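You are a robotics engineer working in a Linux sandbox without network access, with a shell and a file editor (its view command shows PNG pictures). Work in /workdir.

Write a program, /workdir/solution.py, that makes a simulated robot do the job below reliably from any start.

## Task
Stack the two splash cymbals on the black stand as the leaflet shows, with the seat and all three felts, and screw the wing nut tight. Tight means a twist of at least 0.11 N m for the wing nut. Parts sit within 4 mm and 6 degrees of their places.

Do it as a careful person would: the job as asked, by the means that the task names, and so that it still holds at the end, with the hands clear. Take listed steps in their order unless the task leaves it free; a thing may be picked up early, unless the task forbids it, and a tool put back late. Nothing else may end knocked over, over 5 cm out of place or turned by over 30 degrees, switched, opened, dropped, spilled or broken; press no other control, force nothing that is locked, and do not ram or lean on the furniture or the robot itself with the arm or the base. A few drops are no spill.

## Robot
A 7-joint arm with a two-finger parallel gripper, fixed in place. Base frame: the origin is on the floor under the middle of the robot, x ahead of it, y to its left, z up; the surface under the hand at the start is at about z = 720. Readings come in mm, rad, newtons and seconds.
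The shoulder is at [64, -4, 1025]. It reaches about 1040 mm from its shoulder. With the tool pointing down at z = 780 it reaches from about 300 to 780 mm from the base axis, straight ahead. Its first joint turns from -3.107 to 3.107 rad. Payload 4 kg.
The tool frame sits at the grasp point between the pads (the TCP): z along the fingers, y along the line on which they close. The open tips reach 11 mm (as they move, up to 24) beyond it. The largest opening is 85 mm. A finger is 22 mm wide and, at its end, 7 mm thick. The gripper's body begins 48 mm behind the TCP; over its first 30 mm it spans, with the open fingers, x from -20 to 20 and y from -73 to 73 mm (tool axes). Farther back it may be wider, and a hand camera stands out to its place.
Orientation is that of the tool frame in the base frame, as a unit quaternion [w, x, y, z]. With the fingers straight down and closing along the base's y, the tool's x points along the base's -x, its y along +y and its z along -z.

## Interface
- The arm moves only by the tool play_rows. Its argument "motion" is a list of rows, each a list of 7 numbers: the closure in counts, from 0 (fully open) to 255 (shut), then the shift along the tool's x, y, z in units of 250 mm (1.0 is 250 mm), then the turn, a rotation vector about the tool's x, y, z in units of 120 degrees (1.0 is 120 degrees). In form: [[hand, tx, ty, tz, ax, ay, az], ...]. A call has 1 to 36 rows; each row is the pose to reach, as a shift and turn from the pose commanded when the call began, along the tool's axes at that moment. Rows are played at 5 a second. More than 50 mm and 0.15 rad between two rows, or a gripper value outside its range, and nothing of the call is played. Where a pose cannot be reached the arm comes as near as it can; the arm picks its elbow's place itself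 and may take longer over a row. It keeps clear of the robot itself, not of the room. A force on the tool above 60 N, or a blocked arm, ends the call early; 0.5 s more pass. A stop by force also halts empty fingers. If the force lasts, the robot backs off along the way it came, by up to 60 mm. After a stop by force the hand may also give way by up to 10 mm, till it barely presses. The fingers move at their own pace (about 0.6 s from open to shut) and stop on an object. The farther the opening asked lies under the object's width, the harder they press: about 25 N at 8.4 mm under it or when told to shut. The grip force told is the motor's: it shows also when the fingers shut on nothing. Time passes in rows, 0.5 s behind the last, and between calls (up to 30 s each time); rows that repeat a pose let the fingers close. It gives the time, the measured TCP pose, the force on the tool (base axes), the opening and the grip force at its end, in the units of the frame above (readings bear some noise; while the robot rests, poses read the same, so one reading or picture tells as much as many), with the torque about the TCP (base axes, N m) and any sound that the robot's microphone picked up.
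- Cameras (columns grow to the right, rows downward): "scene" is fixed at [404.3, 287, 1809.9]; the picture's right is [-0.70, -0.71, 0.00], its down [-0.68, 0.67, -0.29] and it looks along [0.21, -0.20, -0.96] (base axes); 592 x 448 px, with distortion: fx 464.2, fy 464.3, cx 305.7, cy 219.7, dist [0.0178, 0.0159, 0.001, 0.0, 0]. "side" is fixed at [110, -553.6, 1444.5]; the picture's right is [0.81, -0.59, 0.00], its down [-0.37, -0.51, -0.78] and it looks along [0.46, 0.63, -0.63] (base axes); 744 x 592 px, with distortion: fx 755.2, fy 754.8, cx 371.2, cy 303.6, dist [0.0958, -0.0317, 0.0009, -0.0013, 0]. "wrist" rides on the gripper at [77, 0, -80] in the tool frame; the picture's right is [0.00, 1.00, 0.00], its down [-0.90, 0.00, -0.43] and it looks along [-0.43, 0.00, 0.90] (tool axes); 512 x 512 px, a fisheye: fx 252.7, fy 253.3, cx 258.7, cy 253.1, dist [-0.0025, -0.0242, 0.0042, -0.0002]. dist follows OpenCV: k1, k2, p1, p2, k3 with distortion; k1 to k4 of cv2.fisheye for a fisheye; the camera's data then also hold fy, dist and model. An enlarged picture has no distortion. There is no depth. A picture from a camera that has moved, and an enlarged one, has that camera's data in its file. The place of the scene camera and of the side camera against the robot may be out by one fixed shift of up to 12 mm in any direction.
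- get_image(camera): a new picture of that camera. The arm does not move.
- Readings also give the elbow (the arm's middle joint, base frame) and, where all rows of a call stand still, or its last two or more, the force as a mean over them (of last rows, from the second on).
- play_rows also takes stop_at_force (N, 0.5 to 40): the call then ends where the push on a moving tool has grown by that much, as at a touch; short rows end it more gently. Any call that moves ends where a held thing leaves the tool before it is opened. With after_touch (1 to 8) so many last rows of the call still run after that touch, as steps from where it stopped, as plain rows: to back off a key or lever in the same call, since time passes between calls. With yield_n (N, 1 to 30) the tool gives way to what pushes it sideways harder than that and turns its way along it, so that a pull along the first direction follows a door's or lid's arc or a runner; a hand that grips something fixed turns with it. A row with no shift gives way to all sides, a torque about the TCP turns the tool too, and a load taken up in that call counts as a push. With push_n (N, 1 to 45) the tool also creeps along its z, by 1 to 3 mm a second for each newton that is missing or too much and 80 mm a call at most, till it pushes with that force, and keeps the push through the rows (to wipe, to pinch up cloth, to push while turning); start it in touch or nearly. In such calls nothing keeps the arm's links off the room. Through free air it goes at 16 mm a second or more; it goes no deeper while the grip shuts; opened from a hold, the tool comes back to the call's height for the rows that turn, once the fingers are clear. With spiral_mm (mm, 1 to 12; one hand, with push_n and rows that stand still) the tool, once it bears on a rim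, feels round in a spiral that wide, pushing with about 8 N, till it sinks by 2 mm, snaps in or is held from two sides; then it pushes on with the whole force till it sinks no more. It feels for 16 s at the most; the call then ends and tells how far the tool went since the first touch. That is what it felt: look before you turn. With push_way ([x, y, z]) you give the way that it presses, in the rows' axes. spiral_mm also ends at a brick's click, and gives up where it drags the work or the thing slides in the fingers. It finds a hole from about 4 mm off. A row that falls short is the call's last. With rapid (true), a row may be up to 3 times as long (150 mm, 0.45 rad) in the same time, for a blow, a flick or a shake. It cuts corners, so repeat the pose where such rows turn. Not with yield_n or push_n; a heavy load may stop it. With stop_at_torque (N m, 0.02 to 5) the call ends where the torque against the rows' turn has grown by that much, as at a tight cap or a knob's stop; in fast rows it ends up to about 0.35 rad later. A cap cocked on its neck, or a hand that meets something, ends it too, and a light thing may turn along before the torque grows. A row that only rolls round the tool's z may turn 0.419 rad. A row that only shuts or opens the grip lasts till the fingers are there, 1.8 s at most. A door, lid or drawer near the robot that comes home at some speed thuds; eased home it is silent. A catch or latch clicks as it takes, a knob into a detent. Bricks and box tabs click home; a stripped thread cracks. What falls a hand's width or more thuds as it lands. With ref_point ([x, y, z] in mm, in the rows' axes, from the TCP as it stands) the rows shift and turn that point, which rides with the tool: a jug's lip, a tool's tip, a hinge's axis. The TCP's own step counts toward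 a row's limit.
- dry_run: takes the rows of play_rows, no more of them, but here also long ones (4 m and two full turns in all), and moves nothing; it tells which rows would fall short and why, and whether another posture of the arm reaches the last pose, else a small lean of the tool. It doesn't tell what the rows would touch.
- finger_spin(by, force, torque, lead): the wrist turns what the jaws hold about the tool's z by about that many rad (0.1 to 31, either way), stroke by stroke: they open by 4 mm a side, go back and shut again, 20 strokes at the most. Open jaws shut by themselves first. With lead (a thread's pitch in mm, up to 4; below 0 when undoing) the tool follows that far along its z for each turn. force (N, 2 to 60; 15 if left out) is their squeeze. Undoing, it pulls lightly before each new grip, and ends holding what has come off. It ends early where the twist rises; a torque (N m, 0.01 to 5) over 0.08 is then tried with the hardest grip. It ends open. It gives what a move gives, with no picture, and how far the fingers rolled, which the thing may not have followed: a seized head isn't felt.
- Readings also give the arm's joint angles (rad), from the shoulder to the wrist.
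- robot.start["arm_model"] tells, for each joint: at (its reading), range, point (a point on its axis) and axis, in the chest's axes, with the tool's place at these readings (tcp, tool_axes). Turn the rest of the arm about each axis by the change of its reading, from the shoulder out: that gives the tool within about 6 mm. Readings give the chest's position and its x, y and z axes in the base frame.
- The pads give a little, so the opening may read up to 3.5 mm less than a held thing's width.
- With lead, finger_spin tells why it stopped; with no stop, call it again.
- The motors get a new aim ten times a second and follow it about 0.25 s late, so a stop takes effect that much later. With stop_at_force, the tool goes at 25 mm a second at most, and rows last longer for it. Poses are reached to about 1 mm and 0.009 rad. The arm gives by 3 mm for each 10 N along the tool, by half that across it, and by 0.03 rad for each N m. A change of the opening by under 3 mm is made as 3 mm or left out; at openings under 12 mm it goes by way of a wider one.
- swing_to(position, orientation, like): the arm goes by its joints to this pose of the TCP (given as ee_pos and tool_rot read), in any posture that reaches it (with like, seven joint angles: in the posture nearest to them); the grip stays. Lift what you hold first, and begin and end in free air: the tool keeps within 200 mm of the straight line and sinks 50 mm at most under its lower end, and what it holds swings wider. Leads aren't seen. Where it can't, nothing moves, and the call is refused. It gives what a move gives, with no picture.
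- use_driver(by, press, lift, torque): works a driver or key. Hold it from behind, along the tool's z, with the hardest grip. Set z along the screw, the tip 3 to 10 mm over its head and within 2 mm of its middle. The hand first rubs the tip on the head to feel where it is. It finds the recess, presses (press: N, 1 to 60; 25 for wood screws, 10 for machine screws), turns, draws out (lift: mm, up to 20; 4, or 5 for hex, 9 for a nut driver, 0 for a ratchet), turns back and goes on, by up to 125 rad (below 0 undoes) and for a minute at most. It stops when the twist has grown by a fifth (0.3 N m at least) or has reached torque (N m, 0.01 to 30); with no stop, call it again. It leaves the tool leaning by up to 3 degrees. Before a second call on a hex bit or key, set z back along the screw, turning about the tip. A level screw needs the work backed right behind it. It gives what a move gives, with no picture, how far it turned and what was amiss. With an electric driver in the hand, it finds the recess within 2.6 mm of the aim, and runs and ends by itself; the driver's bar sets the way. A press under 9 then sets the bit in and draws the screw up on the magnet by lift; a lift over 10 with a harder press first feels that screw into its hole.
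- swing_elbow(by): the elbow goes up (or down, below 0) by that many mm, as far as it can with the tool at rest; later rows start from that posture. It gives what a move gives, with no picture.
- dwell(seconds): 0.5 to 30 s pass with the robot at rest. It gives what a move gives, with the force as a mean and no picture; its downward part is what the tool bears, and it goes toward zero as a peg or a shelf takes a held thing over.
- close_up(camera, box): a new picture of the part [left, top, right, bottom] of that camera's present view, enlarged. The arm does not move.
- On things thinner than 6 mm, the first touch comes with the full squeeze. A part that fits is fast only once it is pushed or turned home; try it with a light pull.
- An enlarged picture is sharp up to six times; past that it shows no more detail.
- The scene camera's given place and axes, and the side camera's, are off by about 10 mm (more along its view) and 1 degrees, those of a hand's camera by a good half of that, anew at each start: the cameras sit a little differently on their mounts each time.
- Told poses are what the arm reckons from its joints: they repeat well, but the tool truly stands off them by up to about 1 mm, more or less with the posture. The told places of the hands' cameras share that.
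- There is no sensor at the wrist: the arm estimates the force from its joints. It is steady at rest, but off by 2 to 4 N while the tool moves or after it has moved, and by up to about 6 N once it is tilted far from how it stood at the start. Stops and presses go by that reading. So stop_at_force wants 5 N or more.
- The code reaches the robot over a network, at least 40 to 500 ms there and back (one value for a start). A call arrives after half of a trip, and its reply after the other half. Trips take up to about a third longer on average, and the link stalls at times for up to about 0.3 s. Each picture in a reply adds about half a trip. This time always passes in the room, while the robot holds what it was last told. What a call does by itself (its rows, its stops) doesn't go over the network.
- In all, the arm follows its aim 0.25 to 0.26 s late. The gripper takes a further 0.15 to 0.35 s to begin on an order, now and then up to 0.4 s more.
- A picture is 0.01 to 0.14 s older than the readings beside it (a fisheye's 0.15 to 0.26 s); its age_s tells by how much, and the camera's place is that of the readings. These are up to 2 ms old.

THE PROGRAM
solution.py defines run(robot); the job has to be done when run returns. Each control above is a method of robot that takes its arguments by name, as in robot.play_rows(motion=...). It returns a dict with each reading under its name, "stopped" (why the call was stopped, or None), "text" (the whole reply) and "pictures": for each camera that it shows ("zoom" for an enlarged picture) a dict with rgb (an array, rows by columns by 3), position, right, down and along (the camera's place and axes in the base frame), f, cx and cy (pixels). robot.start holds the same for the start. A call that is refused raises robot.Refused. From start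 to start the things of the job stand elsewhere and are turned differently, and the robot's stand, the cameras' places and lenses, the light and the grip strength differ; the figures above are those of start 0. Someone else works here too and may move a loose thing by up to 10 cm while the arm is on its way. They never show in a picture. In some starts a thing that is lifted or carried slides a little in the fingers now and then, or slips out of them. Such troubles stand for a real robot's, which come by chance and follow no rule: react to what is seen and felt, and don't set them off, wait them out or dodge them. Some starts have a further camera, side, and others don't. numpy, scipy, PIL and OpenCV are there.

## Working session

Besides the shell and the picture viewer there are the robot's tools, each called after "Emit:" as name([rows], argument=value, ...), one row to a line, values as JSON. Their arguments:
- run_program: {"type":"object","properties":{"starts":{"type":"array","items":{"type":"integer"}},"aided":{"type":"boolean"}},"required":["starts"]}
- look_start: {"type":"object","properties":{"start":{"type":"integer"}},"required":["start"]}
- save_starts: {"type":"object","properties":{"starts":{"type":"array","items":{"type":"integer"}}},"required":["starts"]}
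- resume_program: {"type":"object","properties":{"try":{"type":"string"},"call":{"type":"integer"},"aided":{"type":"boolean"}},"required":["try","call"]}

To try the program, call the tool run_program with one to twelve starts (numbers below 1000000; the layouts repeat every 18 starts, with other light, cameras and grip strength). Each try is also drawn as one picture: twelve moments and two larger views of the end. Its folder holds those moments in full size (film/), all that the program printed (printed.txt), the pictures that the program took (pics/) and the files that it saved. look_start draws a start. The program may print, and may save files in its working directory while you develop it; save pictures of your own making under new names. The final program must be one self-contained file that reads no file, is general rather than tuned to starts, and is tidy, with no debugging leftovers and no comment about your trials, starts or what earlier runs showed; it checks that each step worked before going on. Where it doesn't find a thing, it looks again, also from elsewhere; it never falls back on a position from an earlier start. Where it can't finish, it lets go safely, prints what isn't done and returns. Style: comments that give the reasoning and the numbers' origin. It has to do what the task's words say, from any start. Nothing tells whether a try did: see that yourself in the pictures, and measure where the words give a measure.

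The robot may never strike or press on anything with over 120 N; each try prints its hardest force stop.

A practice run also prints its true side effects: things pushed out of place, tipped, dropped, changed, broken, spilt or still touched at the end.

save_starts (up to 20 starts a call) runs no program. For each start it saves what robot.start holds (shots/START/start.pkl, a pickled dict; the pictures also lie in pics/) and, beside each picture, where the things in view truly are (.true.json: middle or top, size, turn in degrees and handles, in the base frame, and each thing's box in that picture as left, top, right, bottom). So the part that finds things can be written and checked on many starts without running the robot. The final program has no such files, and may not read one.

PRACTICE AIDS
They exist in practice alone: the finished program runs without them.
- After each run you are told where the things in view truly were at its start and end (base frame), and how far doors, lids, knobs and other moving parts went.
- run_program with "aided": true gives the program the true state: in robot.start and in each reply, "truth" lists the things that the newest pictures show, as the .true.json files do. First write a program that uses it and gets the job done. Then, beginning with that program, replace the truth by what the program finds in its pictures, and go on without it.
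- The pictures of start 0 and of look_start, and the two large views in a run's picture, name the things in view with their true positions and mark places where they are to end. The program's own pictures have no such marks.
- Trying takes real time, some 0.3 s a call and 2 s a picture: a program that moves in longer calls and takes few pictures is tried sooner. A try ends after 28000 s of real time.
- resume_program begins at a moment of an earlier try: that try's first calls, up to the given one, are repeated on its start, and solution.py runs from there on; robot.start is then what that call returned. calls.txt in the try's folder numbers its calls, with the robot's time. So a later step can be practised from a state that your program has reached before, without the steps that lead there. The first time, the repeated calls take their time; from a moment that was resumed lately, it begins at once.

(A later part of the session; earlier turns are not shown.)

```bash
cd /workdir; ls; wc -l src/*; cat mk.sh; cat sl.sh; cat lg.sh; ls runs | tail -20
```

```text
dev_tail.py
devlib.py
edit.py
exp.py
exp1.py
exp_post.py
lg.sh
lib0.py
m2.py
m3.py
main.py
meas.py
mk.sh
pics
runs
shots
sl.sh
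solution.py
src
src_v1
src_v2
start0
t1.py
t10.py
t11.py
t12.py
t13.py
t2.py
t3.py
t4.py
t5.py
t6.py
t7.py
t8.py
t9.py
tmp
tools_m.py
x_drop.py
x_felt.py
x_nut.py
   61 src/a_head.py
   46 src/a_parts.py
   80 src/b_view.py
  215 src/c_rings.py
   76 src/d_calib.py
  233 src/e_arm.py
  213 src/f_bench.py
  656 src/g_job.py
 1580 total
#!/bin/bash
cd /workdir; cat src/*.py > main.py
if [ "$1" = final ]; then cp main.py solution.py; else cat main.py dev_tail.py $1 > solution.py; fi
python3 -c "import ast;ast.parse(open('solution.py').read())" && wc -l solution.py
#!/bin/bash
# compact log filter
grep -v "close_up\|get_image" | sed -E 's/; the commanded pose is now the measured one//; s/, / /g; s/  */ /g; s/splash cymbal //; s/<add//; s/<run//; s/<screw_down//; s/\{[^}]*\}//; s/STOP stopped in row/STOP/; s/array//; s/<<genexpr>//; s/: the force.*/ F/; s/: the torq.*/ T/; s/ rod .*//' | cut -c1-${W:-140}
#!/bin/bash
# lg.sh run from to [pattern-to-drop]
awk -v a=$2 -v b=$3 '$1+0>=a && $1+0<=b' /workdir/runs/$1/log.txt | grep -v "close_up\|get_image" | grep -v "${4:-XXXX}" | sed 's/; the commanded pose is now the measured one//; s/, / /g; s/  */ /g; s/cymbal //g; s/splash //' | cut -c1-${W:-190}
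016_start49
016_start50
016_start51
016_start52
016_start53
016_start54
016_start55
017_start51
018_start39
018_start41
018_start42
018_start46
019_start39
019_start41
019_start46
019_start56
020_start39
020_start41
020_start46
020_start57
```

```bash
cd /workdir; cat src/a_head.py src/a_parts.py src/b_view.py
```

```text
"""Stack two splash cymbals on their stand and tighten the wing nut.

The leaflet's order is: seat (disc down), felt, large cymbal (bell up), felt,
small cymbal (bell up), felt, wing nut.  Every part is a body of revolution, so
one routine finds them all: it fits their circular edges in the pictures.  A part
and the rod are measured in the same picture just before they meet, so that the
camera's errors and any slide in the fingers drop out.

Lengths are in mm and angles in degrees, unless a comment says otherwise.
"""
from contextlib import suppress
from copy import copy
from dataclasses import dataclass
from itertools import product

import cv2
import numpy as np
from scipy.optimize import least_squares
from scipy.spatial.transform import Rotation

UP = np.array([0.0, 0.0, 1.0])
TABLE = 720.0                   # height of the table top, from the task's text


class Trouble(Exception):
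    """A step did not go as it should."""


def rot(axis, degrees):
    return Rotation.from_euler(axis, degrees, degrees=True).as_matrix()


def rotvec(vector):
    return Rotation.from_rotvec(vector).as_matrix()


def unit(vector):
    return vector / np.linalg.norm(vector, axis=-1, keepdims=True)


def tipping(start, goal):
    """The shortest turn, as a rotation vector, from one direction to another."""
    return np.cross(start, goal) / max(np.sinc(np.arccos(np.clip(start @ goal, -1, 1)) / np.pi), 0.01)


def at(place, z):
    return np.array([place[0], place[1], z], float)


def gap(a, b):
    """Distance between two places, seen from above."""
    return float(np.hypot(a[0] - b[0], a[1] - b[1]))


def bearing(vector):
    return float(np.degrees(np.arctan2(vector[1], vector[0])))


def wrap(angle, period=360.0):
    return (angle + period / 2) % period - period / 2


# ---------------------------------------------------------------- the parts
# All sizes were measured in enlarged pictures.  Heights count from a part's foot, the face
# that it rests on; a cymbal's foot is the underside of its bell.

WHOLE, NEAR = "whole", "near half"


@dataclass(frozen=True)
class Part:
    name: str
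    rings: tuple                # circular edges: (radius, height, how much of it shows)
    solids: tuple               # cylinders that enclose it: (radius, from, to)
    rise: float = 0.0           # how much higher the next part lies on the stack
    width: float = 0.0          # where the jaws take it
    opening: float = 0.0        # of the jaws, to go round it
    tips: float = 0.0           # height of the finger tips when they hold it

    @property
    def radius(self):
        return max(radius for radius, _, _ in self.solids)


STAND = Part("stand", ((69.7, 9.0, WHOLE), (12.4, 85.0, WHOLE)),
             ((70, 0, 12), (40, 0, 20), (13, 0, 85), (6, 0, 151)), rise=85.0)
ROD_TIP = ((3.15, 0.0, WHOLE),)
ROD_TOP = TABLE + 151.0
SLEEVE_TOP = TABLE + 131.0      # of the seat, once it is on the stand
PITCH = 1.25                    # of the rod's thread
REST = Part("rest", (), ((50, 0, 15), (17, 0, 70), (6, 0, 80)), rise=69.6)

SEAT = Part("seat", ((20.0, 8.0, WHOLE), (6.25, 46.0, WHOLE), (4.55, 46.0, WHOLE), (20.0, 0.0, NEAR)),
            ((20, 0, 8), (6.5, 0, 46)), rise=8.0, width=12.5, opening=30, tips=20)
FELT = Part("felt", ((19.0, 12.7, WHOLE), (7.5, 12.7, WHOLE), (19.0, 0.0, NEAR)),
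            ((19, 0, 13),), rise=12.7, width=38, opening=54, tips=3.5)
NUT = Part("wing nut", ((10.55, 17.0, WHOLE), (4.3, 17.0, WHOLE)),
           ((11, 0, 17), (26, 4, 25)), width=22, opening=38, tips=3.0)
# A wing's outline as (radius, height), from the top of the body round to its foot.
WING = ((10.0, 17.0), (15.0, 25.2), (22.5, 25.0), (25.0, 21.5), (23.6, 10.0), (11.0, 2.5))
LARGE = Part("large cymbal", ((100.0, -21.0, WHOLE), (7.5, 1.3, WHOLE)),
             ((100, -22, -17), (75, -18, -13), (39, -14, 2)), rise=1.5)
SMALL = Part("small cymbal", ((76.0, -18.0, WHOLE), (7.5, 1.3, WHOLE)),
             ((76, -19, -13), (39, -14, 2)), rise=1.5)
CYMBALS = (LARGE, SMALL)
ORDER = (SEAT, FELT, LARGE, FELT, SMALL, FELT, NUT)


# ---------------------------------------------------------------- pictures

class View:
    """A picture with its lens and the pose of its camera."""

    def __init__(self, picture, mount=np.zeros(6)):
        self.picture = picture
        self.colours = np.asarray(picture["rgb"], np.float32)[..., :3]
        told = np.column_stack([picture[k] for k in ("right", "down", "along")])
        # mount: the camera's shift and turn (rad) from where it is told to be.
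        self.position = np.asarray(picture["position"], float) + told @ mount[:3]
        self.axes = told @ rotvec(mount[3:])

    def project(self, points):
        """Pixels of points of the base frame."""
        lens = self.picture
        x, y, z = np.moveaxis((np.asarray(points, float) - self.position) @ self.axes, -1, 0)
        if lens.get("model") == "fisheye":
            r = np.maximum(np.hypot(x, y), 1e-9)
            t = np.minimum(np.arctan2(r, z), 1.5)
            scale = t * np.polyval([*lens["dist"][::-1], 1], t * t) / r
            a, b = x * scale, y * scale
        else:
            a, b = x / np.maximum(z, 1e-3), y / np.maximum(z, 1e-3)
            if lens.get("dist") is not None:
                k1, k2, p1, p2, k3 = lens["dist"]
                q = np.minimum(a * a + b * b, 2.0)
                scale = np.polyval([k3, k2, k1, 1], q)
                a, b = (a * scale + 2 * p1 * a * b + p2 * (q + 2 * a * a),
                        b * scale + 2 * p2 * a * b + p1 * (q + 2 * b * b))
        return np.stack([lens["f"] * a + lens["cx"],
                         (lens.get("fy") or lens["f"]) * b + lens["cy"]], -1)

    def slide(self, point, z):
        """The point at another height that shows in the same pixel."""
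        return self.position + (point - self.position) * (z - self.position[2]) / (point[2] - self.position[2])

    def unsquashed(self, pose, ratio):
        """The view as if what the jaws have squashed to a share of its width were round again."""
        view, across = copy(self), pose.axes[:, 1]
        view.axes = self.axes + (ratio - 1) * np.outer(across, across @ self.axes)
        view.position = self.position + (1 / ratio - 1) * across * (across @ (self.position - pose.position))
        return view

    def holds(self, pixels, margin=2):
        """Which pixels lie in the picture; a fisheye's corners are black."""
        height, width = self.colours.shape[:2]
        inside = ((pixels >= margin) & (pixels <= (width - 1 - margin, height - 1 - margin))).all(-1)
        if self.picture.get("model") == "fisheye":
            centre = (self.picture["cx"], self.picture["cy"])
            inside &= np.linalg.norm(pixels - centre, axis=-1) < 0.5 * width - margin
        return inside

    def plan(self, points):
        """The colours at a grid of points, and which of them are in view."""
        pixels = self.project(points)
        return sample(self.colours, pixels), self.holds(pixels)


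def sample(image, pixels):
    """Interpolated values of an image at an array (rows, columns, 2) of pixels."""
    return cv2.remap(image, pixels.astype(np.float32), None, cv2.INTER_LINEAR,
                     borderMode=cv2.BORDER_REPLICATE)


def grid(centre, half, step, normal=UP):
    """A plane grid of points; when it is level, rows run along x and columns along y."""
    x, y = np.meshgrid(*(np.arange(-h, h + step / 2, step) for h in np.broadcast_to(half, 2)), indexing="ij")
    return centre + np.stack([x, y], -1) @ rotvec(tipping(UP, normal)).T[:2]


def blur(image, sigma):
    return cv2.GaussianBlur(image, (0, 0), sigma)


def disc(radius):
    size = 2 * int(round(radius)) + 1
    return cv2.getStructuringElement(cv2.MORPH_ELLIPSE, (size, size))
```

```bash
cd /workdir; cat src/e_arm.py src/f_bench.py
```

```text
# ---------------------------------------------------------------- poses and reach

class Pose:
    """A place of the TCP and the tool's axes there."""

    def __init__(self, position, axes):
        self.position, self.axes = np.array(position, float), np.array(axes, float)

    def moved(self, shift):
        return Pose(self.position + shift, self.axes)

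    def back(self, distance):
        return self.moved(-distance * self.axes[:, 2])

    def lifted(self, z):
        return Pose(at(self.position, z), self.axes)

    def rolled(self, degrees):
        return Pose(self.position, self.axes @ rot("z", degrees))

    def outside(self, points):
        """Points of the tool frame, in the base frame."""
        return points @ self.axes.T + self.position

    def inside(self, points):
        return (points - self.position) @ self.axes

    def distance(self, other):
        """The way to another pose, with a degree counted as 3 mm."""
        turn = np.degrees(Rotation.from_matrix(self.axes.T @ other.axes).magnitude())
        return max(np.linalg.norm(other.position - self.position), 3 * turn)

    def steps(self, goal, pace=40.0, turn=7.5):
        """Evenly spaced poses on the straight way to a goal, which is the last of them."""
        shift = goal.position - self.position
        spin = Rotation.from_matrix(self.axes.T @ goal.axes).as_rotvec()
        count = int(max(np.linalg.norm(shift) / pace, np.degrees(np.linalg.norm(spin)) / turn)) + 1
        shares = np.arange(1, count + 1)[:, None] / count
        return [Pose(self.position + k * shift, self.axes @ r) for k, r in zip(shares, rotvec(shares * spin))]


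def from_above(yaw, lean=0.0, roll=180.0):
    """Fingers down, leaning toward yaw; with roll 180 the camera is on the side of yaw."""
    return rot("z", yaw) @ rot("y", 180 - lean) @ rot("z", roll)


def from_aside(yaw, pitch, flip):
    """Fingers toward yaw and pitched down, one above the other; flip 1 has the camera on the left."""
    return rot("z", yaw) @ rot("y", pitch) @ np.array([[0, 0, 1], [flip, 0, 0], [0, flip, 0]])


# The arm, after robot.start["arm_model"]: shoulder, link lengths, and joint ranges (rad) less
# a margin.  The plans keep the elbow straight above the line from shoulder to wrist.
SHOULDER = np.array([60.0, 0.0, 1025.0])
UPPER_ARM, FOREARM, HAND = 420.8, 314.4, 309.5
JOINTS_FROM = np.array([-2.0, -1.5, -1.0, 0.3, -2.8, -1.92, -2.8])
JOINTS_TO = np.array([2.0, 2.0, 1.0, 2.44, 2.8, 1.92, 2.8])


def posture(poses):
    """Joint angles for each pose; the wrist bends down for grips from above, else up."""
    axes = np.array([p.axes for p in poses])
    wrist = np.array([p.position for p in poses]) - HAND * axes[:, :, 2] - SHOULDER
    swing = np.arctan2(wrist[:, 1], wrist[:, 0])
    cosine = ((wrist ** 2).sum(1) - UPPER_ARM ** 2 - FOREARM ** 2) / (2 * UPPER_ARM * FOREARM)
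    elbow = np.arccos(np.clip(cosine, -1, 1))
    lift = (np.arctan2(np.hypot(wrist[:, 0], wrist[:, 1]), wrist[:, 2])
            - np.arctan2(FOREARM * np.sin(elbow), UPPER_ARM + FOREARM * np.cos(elbow)))
    forearm = Rotation.from_euler("ZY", np.column_stack([swing, lift + elbow])).as_matrix()
    rest = forearm.transpose(0, 2, 1) @ axes
    bend = np.where(axes[:, 2, 2] < -0.5, 1.0, -1.0)
    return np.column_stack([
        swing, lift, 0 * lift, elbow, -np.arctan2(bend * rest[:, 1, 2], bend * rest[:, 0, 2]),
        bend * np.arccos(np.clip(rest[:, 2, 2], -1, 1)),
        np.arctan2(bend * rest[:, 2, 1], bend * rest[:, 2, 0])])


def joint_margin(poses):
    """How far (rad) the joints stay inside their ranges at these poses, and the wrist from being
    straight, where it would have to spin.  Below 0 they don't."""
    joints = posture(poses)
    return float(min(np.minimum(joints - JOINTS_FROM, JOINTS_TO - joints).min(), np.abs(joints[:, 5]).min() - 0.15))


def tool_pose(q):
    """The pose that seven joint angles give."""
    upper = Rotation.from_euler("ZYZ", [q[0], q[1], -q[2]]).as_matrix()
    fore = upper @ rotvec([0, q[3], 0])
    axes = fore @ Rotation.from_euler("ZYZ", [-q[4], q[5], np.pi - q[6]]).as_matrix()
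    return Pose(SHOULDER + UPPER_ARM * upper[:, 2] + FOREARM * fore[:, 2] + HAND * axes[:, 2], axes)


def swing_path(*postures):
    """The poses that the tool passes when the joints turn evenly from posture to posture."""
    return [tool_pose(q) for a, b in zip(postures, postures[1:]) for q in np.linspace(a, b, 16)]


def tip_reach(opening):
    """How far the finger tips stand beyond the TCP: 24 when shut, 11 when wide open."""
    return 24.0 - 13.0 * (opening / 85.0) ** 3


def hand_points(opening):
    """Points on the hand's surface in the tool frame, from the task's text and pictures of it."""
    half, tip, knuckle = opening / 2, tip_reach(opening), min(62 + 0.17 * opening, 73)
    outline = np.array([(11, half, tip - 37), (11, half, tip), (11, half + 7, tip), (11, half + 12.5, tip - 7),
                        (11, half + 12.5, tip - 37), (14, min(half + 32, 73), tip - 51), (20, knuckle, -62),
                        (20, knuckle, -80), (30, 40, -100)])
    edge = np.concatenate([np.linspace(a, b, 5) for a, b in zip(outline, outline[1:])])
    points = [edge * (x, y, 1) for x in (-1, -0.33, 0.33, 1) for y in (-1, 1)]
    boxes = (((-20, -37, -60), (20, 37, -48)), ((40, -15, -117), (98, 15, -84)),     # palm, camera
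             ((-54, -17, -121), (-34, 17, -84)), ((20, -45, -165), (80, 45, -138)))  # plug, wrist module
    for low, high in boxes:
        points.append(np.stack(np.meshgrid(*np.linspace(low, high, 4).T), -1).reshape(-1, 3))
    points += [ring_points(Fit([0, 0, z]), 46, 0, 12)[0] for z in range(-350, -90, 25)]
    return np.concatenate(points)


def part_points(part, fit):
    return np.concatenate([ring_points(fit, radius, height, 12 if radius < 30 else 36)[0]
                           for radius, *heights in part.solids for height in heights])


# ---------------------------------------------------------------- the robot

class Arm:
    """Motion in absolute poses, on top of the robot's relative rows."""

    def __init__(self, robot):
        self.robot = robot
        self.opening = 85.0
        self.read(robot.start)

    def read(self, reply):
        w, x, y, z = reply["tool_rot"]
        self.reply = reply
        self.pose = self.aim = Pose(reply["ee_pos"], Rotation.from_quat([x, y, z, w]).as_matrix())

    def play(self, poses, openings=None, **limits):
        """Pass through poses, a row each.  Tells whether a touch that was asked for stopped it."""
        openings = np.broadcast_to(self.opening if openings is None else openings, len(poses))
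        first, shortfalls = 0, 0
        while first < len(poses):
            batch, start = poses[first:first + 36], self.aim
            rows = [[255 * (1 - opening / 85), *start.inside(pose.position) / 250,
                     *Rotation.from_matrix(start.axes.T @ pose.axes).as_rotvec(degrees=True) / 120]
                    for pose, opening in zip(batch, openings[first:])]
            self.opening = float(openings[first + len(batch) - 1])
            self.read(self.robot.play_rows(motion=np.round(rows, 5).tolist(), **limits))
            if self.reply["stopped"]:
                if limits and "left the tool" not in self.reply["stopped"]:
                    return True
                raise Trouble(self.reply["stopped"])
            miss = self.pose.position - batch[-1].position
            if "push_n" in limits:
                first += len(batch)
            elif np.linalg.norm(miss) < 7:
                # Rows count from the commanded pose, which readings show only through a scatter.
                twist = Rotation.from_matrix(batch[-1].axes.T @ self.pose.axes).as_rotvec()
                self.aim = Pose(batch[-1].position + 0.25 * miss, batch[-1].axes @ rotvec(0.25 * twist))
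                first += len(batch)
            elif shortfalls < 2:
                # A row that falls short ends the call: take the path up again where the arm is.
                first += int(np.argmin([self.pose.distance(pose) for pose in batch]))
                shortfalls += 1
            else:
                raise Trouble("the arm fell short of its pose")
        return False

    def move(self, *goals, pace=40.0, opening=None):
        """Go through free air; a last row at rest lets the arm settle for a picture."""
        path = [self.aim]
        for goal in goals:
            path += path[-1].steps(goal, pace)
        self.play(path[1:] + path[-1:], opening)

    def feel(self, goal, force=6.0, pace=5.0):
        """Go slowly; tells whether something was met on the way."""
        return self.play(self.aim.steps(goal, pace), stop_at_force=force)

    def grip(self, opening):
        try:
            self.play([self.aim] * 3, opening)
        except Trouble:         # a felt that gives way is at times reported as lost
            self.play([self.aim] * 3, opening)

    def swing(self, goal):
        """Go by the joints, which also puts the elbow where the plans expect it.  Tells if it could."""
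        x, y, z, w = Rotation.from_matrix(goal.axes).as_quat().tolist()
        try:
            self.read(self.robot.swing_to(position=goal.position.tolist(), orientation=[w, x, y, z],
                                          like=posture([goal])[0].tolist()))
        except self.robot.Refused:
            return False
        if self.reply["stopped"]:
            raise Trouble(self.reply["stopped"])
        return True

    @property
    def width(self):
        return self.reply["gripper_width"]

    @property
    def twist(self):
        """Torque against a clockwise turn (N m); it bears an offset, so only its changes count."""
        return self.reply["torque"][2]


class Eyes:
    """Pictures from the hand camera and the scene camera, with their corrections."""

    def __init__(self, robot, arm):
        self.robot, self.arm, self.home = robot, arm, arm.pose
        self.mount = {"wrist": np.zeros(6), "scene": np.zeros(6)}

    def wide(self, camera="wrist"):
        return View(self.robot.get_image(camera=camera)["pictures"][camera], self.mount[camera])

    def close(self, spots, radius, camera="wrist"):
        """An enlarged picture that takes in everything within a radius of some spots."""
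        lens = View(self.robot.start["pictures"][camera], self.mount[camera])
        points = np.concatenate([ring_points(Fit(spot), radius, 0, 16)[0] for spot in np.atleast_2d(spots)])
        if camera == "wrist":
            points = self.home.outside(self.arm.pose.inside(points))
        pixels = lens.project(points)
        size = np.array(lens.colours.shape[1::-1])
        half = np.maximum(np.ptp(pixels, axis=0) / 2, size / 14)     # sharp up to six times
        middle = np.clip((pixels.max(0) + pixels.min(0)) / 2, size / 14, size * 13 / 14)
        box = np.r_[np.maximum(middle - half, 0), np.minimum(middle + half, size)]
        reply = self.robot.close_up(camera=camera, box=[int(round(v)) for v in box])
        return View(reply["pictures"]["zoom"], self.mount[camera])


# ---------------------------------------------------------------- what stands where

@dataclass(eq=False)
class Thing:
    part: Part
    fit: Fit
    wings: float = 0.0          # the direction of an upright nut's wings

    @property
    def fallen(self):
        return self.fit.tilt > 45

    @property
    def place(self):
        """The foot; for a fallen nut, the spot of the table under its middle."""
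        return at(self.fit.point(12), TABLE) if self.fallen else self.fit.foot


def cylinders(part, foot):
    return [(foot[0], foot[1], radius, foot[2] + low, foot[2] + high) for radius, low, high in part.solids]


class Bench:
    """The things on the table, as last seen."""

    MAP_STEP = 2.0
    LEAFLET_TOP = TABLE + 275.0

    def __init__(self, eyes):
        self.eyes = eyes
        self.stand = None       # place of the rod
        self.stack = []         # the parts that are on it
        self.things = []        # the parts that are not, the cymbals on their rests included
        self.rests = {}
        self.touched = set()    # the kinds of part that the hand has been at
        self.clutter = []       # places where a close look showed no part
        self.points = grid(*WORK, self.MAP_STEP)
        self.seen = np.zeros(self.points.shape[:2], bool)
        self.bare = np.zeros_like(self.seen)
        self.to_wall = np.full(self.seen.shape, 500, np.float32)
        self.to_edge = np.full(self.seen.shape, 500, np.float32)

    def every(self, part):
        return [thing for thing in self.things if thing.part is part]

    def level(self, count=None):
        """Height of the foot of the part that follows so many on the stack; by default, of the next."""
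        return TABLE + STAND.rise + sum(part.rise for part in self.stack[:count])

    def solids(self, without=None):
        found = [c for rest in self.rests.values() for c in cylinders(REST, rest)]
        found += [c for thing in self.things if thing is not without for c in cylinders(thing.part, thing.place)]
        if self.stand is not None:
            found += cylinders(STAND, self.stand)
            found += [c for k, part in enumerate(self.stack) for c in cylinders(part, at(self.stand, self.level(k)))]
        return np.reshape(found, (-1, 5))

    def lookup(self, chart, points):
        cells = (points[..., 1::-1] - self.points[0, 0, 1::-1]) / self.MAP_STEP
        return sample(chart, cells.reshape(1, -1, 2))[0]

    def room(self, poses, body, without=None):
        """The least distance between points that ride with the tool and anything on the table."""
        points = np.concatenate([pose.outside(body) for pose in poses])
        if points[:, 2].min() < TABLE + 1:
            return -99.0
        points = points[points[:, 2] < self.LEAFLET_TOP][:32000]
        if not len(points):
            return 99.0
        least = min(99.0, float(self.lookup(self.to_wall, points).min()))
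        points = points[points[:, 2] < ROD_TOP + 40]
        for x, y, radius, low, high in self.solids(without) if len(points) else ():
            beside = np.hypot(points[:, 0] - x, points[:, 1] - y) - radius
            least = min(least, np.maximum(beside, np.abs(points[:, 2] - (low + high) / 2) - (high - low) / 2).min())
        return float(least)

    def covered(self, view, margin):
        """Which table points the known things and the fingers hide from the hand camera."""
        cover = np.zeros(self.seen.shape, np.uint8)
        spots = [(at((x, y), z), radius) for x, y, radius, low, high in self.solids()
                 for z in np.linspace(low, high, int((high - low) / 8) + 2)]
        fingers = hand_points(self.eyes.arm.opening)
        spots += [(point, 2.0) for point in self.eyes.arm.pose.outside(fingers[fingers[:, 2] > -30])]
        for spot, radius in spots:
            scale = (view.position[2] - TABLE) / max(view.position[2] - spot[2], 20)
            cell = (view.position + scale * (spot - view.position) - self.points[0, 0]) / self.MAP_STEP
            cv2.circle(cover, (int(cell[1]), int(cell[0])), int((scale * radius + margin) / self.MAP_STEP), 1, -1)
        return cover > 0

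    def update(self, view):
        """Take in a wide picture: follow the things that have moved and add those that are new."""
        colours, inside = view.plan(self.points)
        inside &= view.project(self.points)[..., 1] < view.picture["cy"] + 0.38 * view.picture["f"]    # the hand
        bare = bare_table(colours, inside, self.MAP_STEP)
        share = cv2.blur(bare.astype(np.float32), (11, 11))
        self.things = [thing for thing in self.things
                       if self.lookup(share, view.slide(thing.fit.point(10), TABLE))[0] < 0.8]
        self.find_stand(view)
        for cymbal in CYMBALS:
            if cymbal not in self.stack:
                self.find_cymbal(view, cymbal)
        self.chart(view, bare, inside)
        self.find_felts(view)
        self.find_grey_parts(view, colours, bare, inside)

    def outlines(self, view, ring, z, count):
        scores, points = ring_scores(view, [ring], at(WORK[0], z), WORK[1], 3.0)
        return [(Fit(place), score) for place, score in peaks(scores, points, count, 15)]

    def find_stand(self, view):
        """By its dark base, or by the large cymbal once that covers it."""
        part, z = (LARGE, self.level(ORDER.index(LARGE))) if LARGE in self.stack else (STAND, TABLE)
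        guesses = [] if self.stand is None else [Fit(at(self.stand, z))]
        for fit, score in self.outlines(view, part.rings[0], z, 6):
            darker = np.mean(ring_tone(view, fit, 85, 0) - ring_tone(view, fit, 55, 12))
            if score > 0.35 and (darker > 0.2 or part is LARGE):
                guesses.append(fit)
        for guess in guesses:
            fit = find(self.eyes.close(guess.point(part.rings[0][1]), part.radius + 15), part.rings[:1], guess, 6)
            if fit.support > 0.55:
                # A place measured from close by is kept, unless the stand has clearly left it.
                if self.stand is None or gap(fit.foot, self.stand) > 9:
                    self.stand = at(fit.foot, TABLE)
                return

    def find_cymbal(self, view, part):
        for fit, score in self.outlines(view, part.rings[0], TABLE + REST.rise, 1):
            red, _, blue = ring_tone(view, fit, 0.7 * part.radius, -15)
            fit = fit_rings([view], part.rings[:1], fit, 4.0)
            if score > 0.55 and red - blue > 0.1:
                self.things = [thing for thing in self.things if thing.part is not part] + [Thing(part, fit)]
                self.rests[part] = at(fit.foot, TABLE)

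    def chart(self, view, bare, inside):
        """What is neither bare table nor a known thing, and is large, counts as tall: the leaflet."""
        self.seen |= inside & ~self.covered(view, 10)
        self.bare |= cv2.morphologyEx(bare.astype(np.uint8), cv2.MORPH_OPEN, disc(4)) > 0
        _, labels, sizes, _ = cv2.connectedComponentsWithStats(self.bare.astype(np.uint8))
        top = np.argwhere(labels == 1 + sizes[1:, cv2.CC_STAT_AREA].argmax())[:, ::-1]
        table = np.zeros(self.seen.shape, np.uint8)
        cv2.fillConvexPoly(table, cv2.boxPoints(cv2.minAreaRect(top.astype(np.float32))).astype(np.int32), 1)
        self.to_edge = cv2.distanceTransform(table, cv2.DIST_L2, 5) * self.MAP_STEP
        for x, y, radius, _, _ in self.solids():
            self.bare |= np.hypot(self.points[..., 0] - x, self.points[..., 1] - y) < radius
        other = (self.seen & ~self.bare & (self.to_edge > 20)).astype(np.uint8)
        walls = cv2.dilate(cv2.erode(other, disc(35 / self.MAP_STEP)), disc(52 / self.MAP_STEP)) & other
        self.to_wall = np.minimum(cv2.distanceTransform(1 - walls, cv2.DIST_L2, 5), 250) * self.MAP_STEP

    def is_open_table(self, place):
        return self.lookup(self.to_wall, place)[0] > 5 and self.lookup(self.to_edge, place)[0] > 10

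    def note(self, thing):
        self.things = [old for old in self.things if old.part is not thing.part
                       or (thing.part is FELT and gap(old.fit.foot, thing.fit.foot) > 30)] + [thing]

    def find_felts(self, view):
        scores, points = ring_scores(view, FELT.rings, *WORK, 1.5)
        stacked = [view.slide(at(self.stand, self.level(k) + 12), TABLE + 12)
                   for k in range(len(self.stack) + 1) if self.stand is not None]
        for place, score in peaks(scores, points, 6, 25):
            fit = Fit(place)
            on_stack = any(gap(spot, place) < 15 for spot in stacked[1:])
            if score > 0.6 and is_red(view, fit) and self.is_open_table(place) and not on_stack:
                self.note(Thing(FELT, fit_rings([view], FELT.rings, fit)))

    def identify(self, view, part, place, search):
        """A small part near a place, or None.  A true fit shows about 85 % of its edges."""
        thing = Thing(part, find(view, part.rings, Fit(place), search))
        if part is NUT:
            thing.wings, winged = find_wings(view, thing.fit)
            thing.fit.support = min(thing.fit.support, winged)      # small rings alone fit many things
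        if thing.fit.support > 0.6 and is_red(view, thing.fit) == (part is FELT):
            return thing
        if part is NUT and NUT in self.touched:
            fallen = find_fallen_nut(view, place, search)
            if fallen.support > 0.72:
                return Thing(NUT, fallen)
        return None

    def forget(self, thing):
        """Drop a thing that is not there after all, and don't take its like for it again."""
        self.things.remove(thing)
        self.clutter.append(thing.place)

    def find_grey_parts(self, view, colours, bare, inside):
        """The seat and the nut are too small for a wide picture: enlarge each unexplained speck."""
        missing = [part for part in (SEAT, NUT) if part not in self.stack and not self.every(part)]
        shade = tone(colours)
        sharp = np.linalg.norm(blur(shade, 0.7) - blur(shade, 3.0), axis=-1)
        open_table = inside & ~self.covered(view, 8) & (self.to_wall > 8) & (self.to_edge > 8)
        specks = blur(sharp * (open_table & ~bare), 5.0)
        for place, strength in peaks(specks, self.points, 8, 45):
            if not missing or strength < 0.015:
                break
            close = self.eyes.close(place, 50)
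            found = [thing for part in missing for thing in [self.identify(close, part, place, 30)]
                     if thing and not any(gap(thing.place, spot) < 8 for spot in self.clutter)]
            if found:
                best = max(found, key=lambda thing: thing.fit.support)
                self.note(best)
                missing.remove(best.part)

    def free_spot(self, near):
        """The closest place with room all round for the hand, in easy reach."""
        points = self.points[::5, ::5].reshape(-1, 3)
        space = np.minimum(self.lookup(self.to_wall, points), self.lookup(self.to_edge, points) + 30)
        for x, y, radius, _, _ in [*self.solids(), *cylinders(LARGE, self.stand)]:
            space = np.minimum(space, np.hypot(points[:, 0] - x, points[:, 1] - y) - radius)
        reach = np.linalg.norm(points[:, :2] - SHOULDER[:2], axis=1)
        cost = np.linalg.norm(points - near, axis=1) - 20 * np.minimum(space, 75)
        return points[np.where((reach > 360) & (reach < 640), cost, np.inf).argmin()]
```

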